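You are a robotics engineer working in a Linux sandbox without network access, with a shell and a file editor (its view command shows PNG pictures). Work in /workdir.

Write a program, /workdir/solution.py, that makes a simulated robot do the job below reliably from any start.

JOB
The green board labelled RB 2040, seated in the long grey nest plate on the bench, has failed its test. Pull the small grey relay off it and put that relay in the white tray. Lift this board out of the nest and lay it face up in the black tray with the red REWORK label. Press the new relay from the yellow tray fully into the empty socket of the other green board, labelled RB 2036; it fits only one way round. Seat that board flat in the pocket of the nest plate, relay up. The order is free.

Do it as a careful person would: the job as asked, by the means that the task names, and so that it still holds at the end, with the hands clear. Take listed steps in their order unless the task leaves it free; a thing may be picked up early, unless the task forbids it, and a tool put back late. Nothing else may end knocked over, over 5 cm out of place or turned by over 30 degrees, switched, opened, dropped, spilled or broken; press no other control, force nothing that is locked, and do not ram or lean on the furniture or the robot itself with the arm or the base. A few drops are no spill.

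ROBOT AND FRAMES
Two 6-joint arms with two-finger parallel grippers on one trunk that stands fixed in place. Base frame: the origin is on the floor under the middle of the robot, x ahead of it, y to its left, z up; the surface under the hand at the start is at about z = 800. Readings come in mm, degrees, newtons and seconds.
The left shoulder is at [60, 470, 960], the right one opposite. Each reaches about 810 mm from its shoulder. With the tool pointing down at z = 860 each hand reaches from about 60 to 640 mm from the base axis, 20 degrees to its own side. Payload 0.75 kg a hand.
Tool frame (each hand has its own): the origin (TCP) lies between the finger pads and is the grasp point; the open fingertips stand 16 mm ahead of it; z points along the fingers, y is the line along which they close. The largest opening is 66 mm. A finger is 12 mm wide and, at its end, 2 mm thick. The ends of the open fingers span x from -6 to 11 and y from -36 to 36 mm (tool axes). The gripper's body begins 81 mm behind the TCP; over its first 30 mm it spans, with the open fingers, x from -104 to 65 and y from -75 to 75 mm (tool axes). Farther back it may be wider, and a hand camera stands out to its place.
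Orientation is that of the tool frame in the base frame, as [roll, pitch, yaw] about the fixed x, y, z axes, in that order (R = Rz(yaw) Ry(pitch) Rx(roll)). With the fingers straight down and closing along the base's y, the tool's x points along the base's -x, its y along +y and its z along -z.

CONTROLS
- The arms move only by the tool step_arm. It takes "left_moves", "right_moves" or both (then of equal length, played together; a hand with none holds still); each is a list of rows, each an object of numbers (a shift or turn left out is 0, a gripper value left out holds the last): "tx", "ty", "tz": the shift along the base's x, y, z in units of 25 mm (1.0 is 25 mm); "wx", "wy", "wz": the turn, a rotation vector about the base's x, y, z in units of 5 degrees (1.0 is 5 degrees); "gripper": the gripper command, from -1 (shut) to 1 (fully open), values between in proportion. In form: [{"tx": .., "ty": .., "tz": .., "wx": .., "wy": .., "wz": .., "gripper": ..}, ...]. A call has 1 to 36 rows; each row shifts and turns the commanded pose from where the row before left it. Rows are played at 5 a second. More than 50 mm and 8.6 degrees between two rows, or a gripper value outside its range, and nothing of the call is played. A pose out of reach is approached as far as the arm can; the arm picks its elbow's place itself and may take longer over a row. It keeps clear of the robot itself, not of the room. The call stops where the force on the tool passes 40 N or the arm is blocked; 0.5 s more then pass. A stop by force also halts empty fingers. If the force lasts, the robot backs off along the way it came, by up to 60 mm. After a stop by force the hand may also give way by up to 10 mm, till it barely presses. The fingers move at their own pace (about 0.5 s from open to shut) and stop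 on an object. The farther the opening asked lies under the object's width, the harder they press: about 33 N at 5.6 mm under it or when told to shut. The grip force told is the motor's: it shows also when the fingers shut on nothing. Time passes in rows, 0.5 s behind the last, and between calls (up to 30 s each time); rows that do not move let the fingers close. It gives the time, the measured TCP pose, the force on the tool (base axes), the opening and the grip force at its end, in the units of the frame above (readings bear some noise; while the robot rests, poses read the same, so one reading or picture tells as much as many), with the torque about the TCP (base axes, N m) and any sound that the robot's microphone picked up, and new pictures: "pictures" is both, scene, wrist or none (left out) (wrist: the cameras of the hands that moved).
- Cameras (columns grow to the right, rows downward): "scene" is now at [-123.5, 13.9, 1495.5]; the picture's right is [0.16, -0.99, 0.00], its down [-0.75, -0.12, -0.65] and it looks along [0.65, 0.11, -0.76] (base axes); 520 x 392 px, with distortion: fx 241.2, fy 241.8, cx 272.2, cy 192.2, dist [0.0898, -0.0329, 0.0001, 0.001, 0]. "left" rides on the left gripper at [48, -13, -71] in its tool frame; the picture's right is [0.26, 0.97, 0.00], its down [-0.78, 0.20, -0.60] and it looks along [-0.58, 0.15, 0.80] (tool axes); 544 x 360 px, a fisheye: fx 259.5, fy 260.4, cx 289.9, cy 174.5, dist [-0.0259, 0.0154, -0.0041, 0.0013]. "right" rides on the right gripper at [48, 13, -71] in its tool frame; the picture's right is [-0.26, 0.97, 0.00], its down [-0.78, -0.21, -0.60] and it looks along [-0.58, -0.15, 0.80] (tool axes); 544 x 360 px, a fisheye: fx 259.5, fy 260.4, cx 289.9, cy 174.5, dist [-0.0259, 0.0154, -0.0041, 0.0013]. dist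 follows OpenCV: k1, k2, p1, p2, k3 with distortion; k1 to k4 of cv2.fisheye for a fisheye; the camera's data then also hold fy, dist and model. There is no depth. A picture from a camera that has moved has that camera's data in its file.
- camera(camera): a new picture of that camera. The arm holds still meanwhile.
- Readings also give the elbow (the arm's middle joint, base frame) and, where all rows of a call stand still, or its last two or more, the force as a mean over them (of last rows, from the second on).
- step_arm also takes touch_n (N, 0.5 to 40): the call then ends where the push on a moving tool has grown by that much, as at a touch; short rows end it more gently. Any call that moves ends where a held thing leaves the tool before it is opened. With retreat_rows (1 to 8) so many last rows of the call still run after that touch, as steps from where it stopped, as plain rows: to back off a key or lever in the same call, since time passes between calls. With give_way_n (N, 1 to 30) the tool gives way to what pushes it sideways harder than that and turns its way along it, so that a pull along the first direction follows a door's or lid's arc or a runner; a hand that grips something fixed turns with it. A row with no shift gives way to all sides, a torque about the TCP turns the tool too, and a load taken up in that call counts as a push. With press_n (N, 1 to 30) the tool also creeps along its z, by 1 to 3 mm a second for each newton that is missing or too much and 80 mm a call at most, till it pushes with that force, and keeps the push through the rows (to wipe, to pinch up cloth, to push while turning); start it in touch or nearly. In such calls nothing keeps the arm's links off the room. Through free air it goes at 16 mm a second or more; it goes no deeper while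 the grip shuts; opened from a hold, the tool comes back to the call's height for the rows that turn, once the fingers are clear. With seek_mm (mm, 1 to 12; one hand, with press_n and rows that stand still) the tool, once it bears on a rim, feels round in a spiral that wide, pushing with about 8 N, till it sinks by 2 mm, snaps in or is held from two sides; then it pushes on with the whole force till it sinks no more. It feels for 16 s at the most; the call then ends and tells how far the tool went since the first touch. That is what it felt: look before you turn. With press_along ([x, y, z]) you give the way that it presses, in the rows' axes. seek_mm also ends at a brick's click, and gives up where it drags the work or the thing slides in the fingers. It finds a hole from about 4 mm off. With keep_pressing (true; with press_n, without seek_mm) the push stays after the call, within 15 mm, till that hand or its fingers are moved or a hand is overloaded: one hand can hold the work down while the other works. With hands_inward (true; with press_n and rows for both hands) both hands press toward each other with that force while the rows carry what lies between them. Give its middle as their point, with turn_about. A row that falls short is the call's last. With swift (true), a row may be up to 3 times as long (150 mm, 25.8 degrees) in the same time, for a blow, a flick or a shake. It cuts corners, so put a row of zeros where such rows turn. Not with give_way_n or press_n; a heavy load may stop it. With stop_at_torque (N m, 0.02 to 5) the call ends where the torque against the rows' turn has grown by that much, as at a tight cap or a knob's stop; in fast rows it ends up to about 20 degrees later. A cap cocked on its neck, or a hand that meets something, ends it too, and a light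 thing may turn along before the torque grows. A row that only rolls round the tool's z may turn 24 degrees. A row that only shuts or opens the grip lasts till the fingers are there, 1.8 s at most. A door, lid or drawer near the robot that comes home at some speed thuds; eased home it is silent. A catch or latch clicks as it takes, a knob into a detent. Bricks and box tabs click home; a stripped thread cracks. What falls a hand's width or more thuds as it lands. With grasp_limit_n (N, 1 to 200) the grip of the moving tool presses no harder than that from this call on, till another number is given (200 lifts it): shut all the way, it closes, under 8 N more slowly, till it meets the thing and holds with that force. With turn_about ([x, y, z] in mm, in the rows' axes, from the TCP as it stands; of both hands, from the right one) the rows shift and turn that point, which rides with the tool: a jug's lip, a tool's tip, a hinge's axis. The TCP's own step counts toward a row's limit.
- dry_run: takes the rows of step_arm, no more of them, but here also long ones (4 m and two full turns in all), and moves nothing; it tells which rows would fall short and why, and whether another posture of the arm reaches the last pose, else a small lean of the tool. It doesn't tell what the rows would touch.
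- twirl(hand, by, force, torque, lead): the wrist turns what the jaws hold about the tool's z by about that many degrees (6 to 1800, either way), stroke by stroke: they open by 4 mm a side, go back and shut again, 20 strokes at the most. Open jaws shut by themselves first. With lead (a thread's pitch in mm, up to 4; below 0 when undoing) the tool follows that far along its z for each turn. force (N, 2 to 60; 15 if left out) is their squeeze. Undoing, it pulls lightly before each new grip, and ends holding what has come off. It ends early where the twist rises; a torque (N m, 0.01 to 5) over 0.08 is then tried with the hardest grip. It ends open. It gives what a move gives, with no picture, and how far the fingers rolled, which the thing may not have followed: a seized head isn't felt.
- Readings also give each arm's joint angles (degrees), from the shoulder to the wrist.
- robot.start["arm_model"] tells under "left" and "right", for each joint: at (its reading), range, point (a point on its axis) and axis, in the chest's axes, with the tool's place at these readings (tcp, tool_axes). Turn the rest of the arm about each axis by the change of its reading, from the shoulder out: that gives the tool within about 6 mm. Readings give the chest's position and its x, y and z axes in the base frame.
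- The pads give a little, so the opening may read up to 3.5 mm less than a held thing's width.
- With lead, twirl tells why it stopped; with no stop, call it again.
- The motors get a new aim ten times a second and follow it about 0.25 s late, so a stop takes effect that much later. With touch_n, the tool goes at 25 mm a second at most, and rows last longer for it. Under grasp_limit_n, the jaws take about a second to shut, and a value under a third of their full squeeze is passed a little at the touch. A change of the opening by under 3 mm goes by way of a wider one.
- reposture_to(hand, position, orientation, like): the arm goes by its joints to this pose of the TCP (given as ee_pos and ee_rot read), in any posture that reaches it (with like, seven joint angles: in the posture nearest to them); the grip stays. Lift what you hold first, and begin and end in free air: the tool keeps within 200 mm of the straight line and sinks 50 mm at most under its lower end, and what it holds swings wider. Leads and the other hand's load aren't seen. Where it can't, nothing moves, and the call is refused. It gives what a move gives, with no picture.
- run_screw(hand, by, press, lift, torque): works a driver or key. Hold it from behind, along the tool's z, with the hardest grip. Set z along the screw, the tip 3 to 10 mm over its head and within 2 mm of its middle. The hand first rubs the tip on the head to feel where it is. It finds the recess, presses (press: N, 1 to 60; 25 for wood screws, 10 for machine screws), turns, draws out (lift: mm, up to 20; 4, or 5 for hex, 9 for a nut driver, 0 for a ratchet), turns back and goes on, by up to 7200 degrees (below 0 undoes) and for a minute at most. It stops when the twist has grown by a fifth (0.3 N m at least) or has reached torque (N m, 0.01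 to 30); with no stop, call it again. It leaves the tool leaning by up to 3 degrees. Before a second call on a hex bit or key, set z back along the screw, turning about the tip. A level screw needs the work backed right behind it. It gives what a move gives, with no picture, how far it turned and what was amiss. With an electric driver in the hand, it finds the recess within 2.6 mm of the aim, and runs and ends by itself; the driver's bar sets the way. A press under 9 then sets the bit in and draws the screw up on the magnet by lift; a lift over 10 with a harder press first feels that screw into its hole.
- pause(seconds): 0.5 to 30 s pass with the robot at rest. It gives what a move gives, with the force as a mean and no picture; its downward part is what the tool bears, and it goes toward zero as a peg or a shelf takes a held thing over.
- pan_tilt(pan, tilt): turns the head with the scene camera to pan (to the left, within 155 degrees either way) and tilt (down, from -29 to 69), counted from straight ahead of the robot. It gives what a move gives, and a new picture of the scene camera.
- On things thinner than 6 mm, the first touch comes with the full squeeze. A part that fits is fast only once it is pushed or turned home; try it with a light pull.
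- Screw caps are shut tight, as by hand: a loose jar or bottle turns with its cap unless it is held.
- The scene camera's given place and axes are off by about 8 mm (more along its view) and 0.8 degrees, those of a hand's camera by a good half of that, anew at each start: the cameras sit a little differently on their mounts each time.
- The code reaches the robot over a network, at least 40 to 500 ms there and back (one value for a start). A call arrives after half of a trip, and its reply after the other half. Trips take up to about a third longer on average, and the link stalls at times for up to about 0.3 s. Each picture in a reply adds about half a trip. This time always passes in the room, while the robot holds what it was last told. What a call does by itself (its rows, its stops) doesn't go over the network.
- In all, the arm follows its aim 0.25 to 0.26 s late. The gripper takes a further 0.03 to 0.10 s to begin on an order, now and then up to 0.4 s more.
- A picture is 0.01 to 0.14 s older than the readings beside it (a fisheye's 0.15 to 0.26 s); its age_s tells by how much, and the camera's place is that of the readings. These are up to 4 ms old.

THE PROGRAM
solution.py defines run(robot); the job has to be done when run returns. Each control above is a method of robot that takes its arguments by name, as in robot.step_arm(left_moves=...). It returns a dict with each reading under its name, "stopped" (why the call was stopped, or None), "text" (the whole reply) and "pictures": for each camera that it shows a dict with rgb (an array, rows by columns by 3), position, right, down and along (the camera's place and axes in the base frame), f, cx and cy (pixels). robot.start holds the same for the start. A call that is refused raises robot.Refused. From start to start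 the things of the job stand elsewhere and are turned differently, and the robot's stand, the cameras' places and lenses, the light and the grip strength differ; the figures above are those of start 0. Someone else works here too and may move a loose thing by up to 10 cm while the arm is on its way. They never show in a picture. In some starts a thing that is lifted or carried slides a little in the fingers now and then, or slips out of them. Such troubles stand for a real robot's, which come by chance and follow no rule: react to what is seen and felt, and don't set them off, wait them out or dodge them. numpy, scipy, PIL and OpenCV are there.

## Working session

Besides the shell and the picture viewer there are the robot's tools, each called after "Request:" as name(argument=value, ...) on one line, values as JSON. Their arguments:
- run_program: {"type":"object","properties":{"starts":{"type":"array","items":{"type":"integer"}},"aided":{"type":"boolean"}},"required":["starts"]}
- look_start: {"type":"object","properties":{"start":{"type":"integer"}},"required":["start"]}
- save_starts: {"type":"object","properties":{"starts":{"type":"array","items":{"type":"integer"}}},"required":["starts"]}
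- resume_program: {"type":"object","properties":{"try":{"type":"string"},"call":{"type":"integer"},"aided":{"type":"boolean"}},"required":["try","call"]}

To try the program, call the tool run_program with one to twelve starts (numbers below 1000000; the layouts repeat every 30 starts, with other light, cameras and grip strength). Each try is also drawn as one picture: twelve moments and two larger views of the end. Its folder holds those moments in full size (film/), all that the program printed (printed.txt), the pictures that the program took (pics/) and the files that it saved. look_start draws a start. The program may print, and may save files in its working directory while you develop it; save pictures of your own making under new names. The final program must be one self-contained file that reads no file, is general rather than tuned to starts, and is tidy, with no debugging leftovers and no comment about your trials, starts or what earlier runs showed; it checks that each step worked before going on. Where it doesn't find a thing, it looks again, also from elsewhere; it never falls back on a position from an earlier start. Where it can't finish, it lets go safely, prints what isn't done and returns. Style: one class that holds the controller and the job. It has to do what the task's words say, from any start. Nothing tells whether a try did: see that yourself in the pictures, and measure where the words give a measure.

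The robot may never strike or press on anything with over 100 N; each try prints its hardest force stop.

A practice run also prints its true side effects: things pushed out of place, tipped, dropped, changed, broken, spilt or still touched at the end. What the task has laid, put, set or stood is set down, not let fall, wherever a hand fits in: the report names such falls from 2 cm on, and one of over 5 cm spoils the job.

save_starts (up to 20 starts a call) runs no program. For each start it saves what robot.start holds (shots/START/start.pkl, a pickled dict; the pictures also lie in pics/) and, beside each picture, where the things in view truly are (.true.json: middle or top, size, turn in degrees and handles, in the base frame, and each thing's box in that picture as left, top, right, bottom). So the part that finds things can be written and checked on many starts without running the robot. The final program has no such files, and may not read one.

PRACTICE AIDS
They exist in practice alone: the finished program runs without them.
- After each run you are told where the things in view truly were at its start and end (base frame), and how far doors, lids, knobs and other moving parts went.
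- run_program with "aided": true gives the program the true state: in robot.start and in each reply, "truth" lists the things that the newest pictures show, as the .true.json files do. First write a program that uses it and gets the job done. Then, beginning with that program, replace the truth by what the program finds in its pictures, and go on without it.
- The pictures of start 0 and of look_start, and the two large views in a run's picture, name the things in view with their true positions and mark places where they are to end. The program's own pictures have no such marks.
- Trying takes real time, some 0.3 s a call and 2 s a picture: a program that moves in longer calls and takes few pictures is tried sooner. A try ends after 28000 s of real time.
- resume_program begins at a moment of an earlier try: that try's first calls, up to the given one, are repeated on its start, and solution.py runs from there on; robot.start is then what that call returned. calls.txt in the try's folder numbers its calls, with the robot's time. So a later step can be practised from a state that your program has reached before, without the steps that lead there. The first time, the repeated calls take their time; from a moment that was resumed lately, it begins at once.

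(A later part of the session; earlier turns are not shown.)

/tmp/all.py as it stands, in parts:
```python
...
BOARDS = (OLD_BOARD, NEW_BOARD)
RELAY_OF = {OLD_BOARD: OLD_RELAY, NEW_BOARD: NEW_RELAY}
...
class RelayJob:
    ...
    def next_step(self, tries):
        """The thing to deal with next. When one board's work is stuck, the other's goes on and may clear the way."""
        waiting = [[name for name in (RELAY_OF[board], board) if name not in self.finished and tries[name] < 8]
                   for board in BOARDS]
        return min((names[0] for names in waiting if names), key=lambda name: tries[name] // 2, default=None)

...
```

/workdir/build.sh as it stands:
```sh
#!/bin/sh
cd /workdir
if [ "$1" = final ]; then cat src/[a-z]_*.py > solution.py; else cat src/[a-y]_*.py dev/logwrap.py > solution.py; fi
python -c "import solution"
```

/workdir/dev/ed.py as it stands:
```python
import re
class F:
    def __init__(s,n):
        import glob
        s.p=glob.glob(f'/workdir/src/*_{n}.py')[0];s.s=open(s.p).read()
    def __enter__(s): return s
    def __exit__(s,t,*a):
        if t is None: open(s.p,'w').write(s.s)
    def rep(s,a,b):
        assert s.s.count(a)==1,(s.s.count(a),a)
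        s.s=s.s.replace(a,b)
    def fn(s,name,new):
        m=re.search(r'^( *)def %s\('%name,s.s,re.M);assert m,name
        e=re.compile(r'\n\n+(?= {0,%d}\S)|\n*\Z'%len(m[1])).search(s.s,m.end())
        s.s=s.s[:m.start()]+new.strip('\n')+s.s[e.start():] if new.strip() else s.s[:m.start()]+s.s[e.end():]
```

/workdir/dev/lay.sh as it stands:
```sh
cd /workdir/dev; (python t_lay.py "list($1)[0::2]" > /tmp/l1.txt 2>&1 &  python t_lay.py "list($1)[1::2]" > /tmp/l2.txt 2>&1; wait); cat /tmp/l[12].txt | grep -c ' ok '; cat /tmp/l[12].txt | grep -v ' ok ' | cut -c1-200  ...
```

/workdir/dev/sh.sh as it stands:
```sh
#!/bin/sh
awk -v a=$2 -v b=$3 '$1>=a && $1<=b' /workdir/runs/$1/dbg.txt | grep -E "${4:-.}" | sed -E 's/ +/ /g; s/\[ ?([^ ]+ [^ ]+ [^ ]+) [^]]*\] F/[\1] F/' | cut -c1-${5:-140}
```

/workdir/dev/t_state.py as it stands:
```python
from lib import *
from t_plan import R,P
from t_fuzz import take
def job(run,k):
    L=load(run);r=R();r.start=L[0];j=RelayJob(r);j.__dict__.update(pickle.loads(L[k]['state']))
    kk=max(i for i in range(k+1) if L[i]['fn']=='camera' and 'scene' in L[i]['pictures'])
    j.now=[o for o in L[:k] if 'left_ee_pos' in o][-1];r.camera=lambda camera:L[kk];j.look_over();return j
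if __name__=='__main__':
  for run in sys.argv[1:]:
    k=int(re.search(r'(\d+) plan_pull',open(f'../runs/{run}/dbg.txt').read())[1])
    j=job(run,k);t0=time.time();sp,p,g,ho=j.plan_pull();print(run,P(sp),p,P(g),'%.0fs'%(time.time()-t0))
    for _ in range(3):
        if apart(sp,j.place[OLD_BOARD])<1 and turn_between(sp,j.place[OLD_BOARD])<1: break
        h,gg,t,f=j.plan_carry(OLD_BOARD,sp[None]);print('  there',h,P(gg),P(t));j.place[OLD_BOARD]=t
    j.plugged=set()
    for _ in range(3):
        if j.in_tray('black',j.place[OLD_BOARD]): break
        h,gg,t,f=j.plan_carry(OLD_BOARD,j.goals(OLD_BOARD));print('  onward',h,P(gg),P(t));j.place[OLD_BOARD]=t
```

```bash
cd /workdir/dev && python t_state.py 029_start59 && time ./lay.sh "l+30*k for k in range(4,34) for l in (5,29,28,25,1)"
```

```text
029_start59 (383,-195,90) right (12,4,180) 4s
  there left (32,4,180) (383,-170,90)
  there right (21,4,180) (383,-195,90)
150
     61 pull l or r nr l nb l
     34 pull l or l nr l nb l
     18 pull r or l ob r nr l nb r r
     10 pull l or r ob r nr l nb l
      5 pull r or l ob r nr l nb l r
      5 pull l r or r nr l nb l
      3 pull r or r ob r nr l nb l r
      2 pull r or r ob r nr l nb r r
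      2 pull l r or r ob r nr l nb l
      2 pull l or r ob r nr l nb l l
      2 pull l or r nr l nb l l
      2 pull l l or l ob r nr l nb l
      1 pull r r or l ob r nr l nb l r
      1 pull l or l ob r nr l nb l
real	6m2.480s
user	10m6.819s
sys	1m29.645s
```

```bash
cd /workdir && dev/sh.sh 029_start51 95 215 "TROUBLE|STOP|NOTE|relay_offset|plan_|examine|height|pick|let_go|press_home" 150 | head -60
```

```text
98 pick left the new relay H(0.0,0.0,-5.4 y0 p16 r0) -> 11.70
102 relay_offset left -> (-0.1,-1.7,26.2 y-0.0 t1.2) 
104 relay_offset left -> (-1.0,0.4,17.9 y-0.0 t0.8) 
106 NOTE heard snap
107 relay_offset left -> (0.0,0.2,-0.2 y0.1 t0.4) 
111 relay_offset left -> (0.0,0.1,-0.2 y0.1 t0.4) 
116 let_go left -> 
124 plan_carry NB .. -> left H(18.0,4.0,9.2 y90 p24 r-0) (492.3,31.4,811.6 y90.4 t0.0) True 
136 pick left NB H(18.0,4.0,9.2 y90 p24 r-0) -> 26.90
137 NOTE heard pop
140 TROUBLE seat_new_board the new relay has come off its board
149 let_go left -> 
161 plan_carry the new relay .. -> left H(0.0,0.0,-5.4 y0 p16 r0) (289.4,275.0,814.5 y-35.9 t0.0) True 
168 pick left the new relay H(0.0,0.0,-5.4 y0 p16 r0) -> 11.80
172 relay_offset left -> (0.2,0.4,30.5 y0.3 t1.1) 
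174 relay_offset left -> (1.6,0.3,18.6 y-0.1 t0.5) 
177 relay_offset left -> (-0.0,0.1,-0.1 y-0.0 t0.5) 
180 NOTE heard snap
181 relay_offset left -> (-0.1,0.0,0.2 y-0.0 t0.4) 
182 NOTE heard pop
186 let_go left -> 
192 TROUBLE fit_new_relay the new relay is not fully home
202 plan_carry the new relay .. -> left H(0.0,0.0,-5.4 y0 p16 r0) (287.5,273.8,814.6 y-36.4 t0.0) True 
208 pick left the new relay H(0.0,0.0,-5.4 y0 p16 r0) -> 11.80
212 relay_offset left -> (2.2,0.3,22.9 y-0.3 t0.4) 
214 relay_offset left -> (1.7,0.2,17.7 y0.0 t0.5) 
```

```bash
cd /workdir && dev/sh.sh 029_start51 131 139 . 200; echo; dev/sh.sh 029_start51 175 184 . 200; for d in runs/02[3-9]*; do echo -n "$(basename $d):$(grep -c 'heard pop' $d/dbg.txt 2>/dev/null) "; done; cat dev/logwrap.py
```

```text
131 travel left H(291.5,272.1,855.0 y54 p24 r0) 44.00 -> [1.3 3.4 1.2] F [ 0 -1 -3]
132 see left NB -> True (274.7,279.1,801.4 y-36.4 t0.0)
133 move left H(291.6,271.6,823.5 y54 p24 r0) 10 -> [0.6 -0.4 2.9] F [ 0 -2 2]
134 see left NB -> True (274.8,279.0,801.4 y-36.3 t0.0)
135 move left H(291.6,271.5,810.6 y54 p24 r0) 3 -> [-0. 0.8 -0.7] F [3 0 1]
136 pick left NB H(18.0,4.0,9.2 y90 p24 r-0) -> 26.90
137 TRUE NB 281 282 806 -36 0
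137 TRUE relay 298 273 857 -36 1
137 NOTE heard pop
137 move left H(291.5,272.3,861.5 y54 p24 r0) 8 -> [-1.6 1.1 -3.9] F [ 5 -2 -3]
138 TRUE relay 445 105 855 149 2
139 TRUE relay 491 46 858 90 2
139 move left H(486.9,48.9,861.5 y-180 p24 r0) 20 -> [-5.1 -1.1 -3.9] F [-5 5 -1]

175 TRUE relay 298 274 824 -36 0
175 move left H(290.4,273.9,819.9 y-36 p16 r0) 4 -> [-0.5 -0.2 2.4] F [0 0 1]
176 TRUE relay 298 274 809 -36 0
176 move left H(290.4,273.9,804.9 y-36 p16 r0) 2 -> [-0.6 0.1 2.9] F [ 2 -1 5]
177 see_load left -> (288.8,275.0,814.0 y-36.1 t0.2) H(1.7,-0.2,-6.5 y0 p16 r0) 11.80
177 see left NB -> True (271.8,282.3,800.2 y-36.1 t0.0)
177 relay_offset left -> (-0.0,0.1,-0.1 y-0.0 t0.5) 
180 TRUE NB 280 281 814 -36 1
180 TRUE relay 297 274 818 -36 1
180 NOTE heard snap
180 move left H(289.2,273.9,816.1 y-36 p16 r-0) 3 -> [-0.7 -0.5 0.5] F [ 6 -4 -4]
181 see_load left -> (287.7,274.5,823.3 y-36.1 t0.7) H(1.7,-0.1,-6.6 y0 p16 r0) 11.80
181 see left NB -> True (271.1,281.4,809.3 y-36.1 t0.0)
181 relay_offset left -> (-0.1,0.0,0.2 y-0.0 t0.4) 
182 TRUE NB 280 281 806 -37 0
182 TRUE relay 297 273 811 -36 1
182 NOTE heard pop
182 move left H(289.3,273.1,806.8 y-36 p15 r-0) 3 -> [-0.6 -0.4 2.4] F [ 1 -2 0]
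023_start68:1 023_start69:1 023_start71:3 023_start77:1 024_start60:1 024_start61:1 024_start62:1 024_start63:1 024_start64:1 024_start65:1 024_start66:1 024_start67:1 025_start20: 025_start21: 025_start22: 025_start23: 025_start24: 025_start25: 025_start26: 025_start27: 025_start28: 025_start29: 026_start23:1 026_start25:1 026_start28:2 027_start28:1 027_start57:1 027_start58:1 027_start88:1 028_start28:1 029_start102:1 029_start118:1 029_start50:1 029_start51:3 029_start52:1 029_start53:1 029_start54:1 029_start55:1 029_start56:1 029_start59:0 029_start87:1 029_start98:1 

Trouble=RuntimeError
import pickle, traceback, time as _time
np.set_printoptions(precision=1,suppress=True,linewidth=200)
SHORT={'relay board':'OB','empty-socket board':'NB','weighing tray':'white','rework tray':'black','relay tray':'yellow'}
def P(M):
    if isinstance(M,np.ndarray) and M.shape==(4,4):
        if M[2,2]<-0.3:
            d=M@shift(*TIP)@inv(DOWN);y,p,r=Rotation.from_matrix(d[:3,:3]).as_euler('ZYX',degrees=True);return 'H(%.1f,%.1f,%.1f y%.0f p%.0f r%.0f)'%(*d[:3,3],y,p,r)
        return '(%.1f,%.1f,%.1f y%.1f t%.1f)'%(*M[:3,3],yaw_of(M),tilt_of(M))
    if isinstance(M,np.ndarray): return str(M) if M.size<=6 else '..'
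    if isinstance(M,(tuple,list)): return ' '.join(P(m) for m in M)
    if isinstance(M,dict) or M is None: return ''
    if isinstance(M,float): return '%.2f'%M
    return str(M).replace('board RB 2040','OB').replace('board RB 2036','NB')
class Logged:
    def __init__(s,robot):
        s.r=robot;s.start=robot.start;s.Refused=robot.Refused;s.log=[dict(robot.start,fn='start')];s.truth={};s.job=None;s.out=open('dbg.txt','w');s.take(robot.start)
    def take(s,o):
        rel=sorted((*t['centre'],t['yaw'],t['tilt']) for t in o.get('truth') or [] if t['name']=='plug-in relay')
        for t in o.get('truth') or []:
            n=SHORT.get(t['name'])
            if n:
                v=(*t.get('centre',t.get('top'))[:2+(n in('OB','NB'))],t['yaw'],t.get('tilt',0))
                if n not in s.truth or abs(np.subtract(v,s.truth[n])).max()>1.5: s.say('   TRUE',n,' '.join('%g'%x for x in v));s.truth[n]=v
        known=s.truth.setdefault('relays',[])
        for v in rel:
            if not any(abs(np.subtract(v,k)).max()<1.5 for k in known): known.append(v);s.say('   TRUE relay',' '.join('%g'%x for x in v))
    def say(s,*a):
        print(len(s.log)-1,*a,file=s.out);s.out.flush()
    def __getattr__(s,name):
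        f=getattr(s.r,name)
        def g(**kw):
            o=f(**kw)
            d=dict(o,fn=name,kw=kw,stack=[f.name for f in traceback.extract_stack()[-14:-1] if f.name!='traced'])
            if s.job is not None: d['state']=pickle.dumps({k:v for k,v in s.job.__dict__.items() if k not in('robot','now','bare') and not callable(v)})
            s.log.append(d);s.take(o)
            if o.get('stopped'): s.say('STOP',o['stopped'],d['stack'][-5:])
            for k in o:
                if 'hear' in k or 'reach' in k or 'note' in k: s.say('NOTE',k,o[k])
            return o
        return g
    def save(s): pickle.dump(s.log,open('log.pkl','wb'));s.out.close()
def trace(j,r,name,after=lambda *a:''):
    f=getattr(j,name,None)
    if f is None: return
    def traced(*a,**k):
        try: o=f(*a,**k)
        except Trouble as e:
            if not hasattr(e,'told'): e.told=1;r.say('TROUBLE',name,e)
            raise
        r.say(name,P(a),'->',P(o),P(after(*a)));return o
    setattr(j,name,traced)
def traces(j,r):
    for n in 'survey plan_pull plan_carry look_over locate set_aside relay_offset let_go remove_old_relay rework_old_board fit_new_relay seat_new_board find_mount seat_offset'.split(): trace(j,r,n)
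    for n in('move','travel'): trace(j,r,n,lambda h,G,*a:(between(G@shift(*TIP),j.tool(h)@shift(*TIP)),'F',np.array(j.now[h+'_wrist_force']).round().astype(int)))
    trace(j,r,'see',lambda h,n,*a:j.place[n])
    trace(j,r,'see_load',lambda h:(j.load_pose(h),inv(j.held[h]['pose']),j.gap(h)))
    trace(j,r,'pick',lambda h,*a:j.gap(h));trace(j,r,'nudge',lambda h,*a:j.tool(h))
def run(robot):
    r=Logged(robot);j=RelayJob(r);r.job=j;traces(j,r)
    try: j.work()
    except Exception: r.say(traceback.format_exc());raise
    finally: r.save()
```

```bash
cd /workdir/dev && python - <<'E'
from ed import F
with F('job') as f:
    f.fn('next_step','''    def next_step(self, tries):
        """The thing to deal with next. A board waits for its relay, but a stuck step lets the others clear the way."""
        def turn(name):
            return tries[name] // 2 + 2 * (name in BOARDS and RELAY_OF[name] not in self.finished)

        return min((name for name in tries if name not in self.finished and tries[name] < 8), key=turn, default=None)
''')
E
cd .. && ./build.sh && awk 'length>120' src/*.py; cp -r src old/src_030
```

```text
(no output)
```

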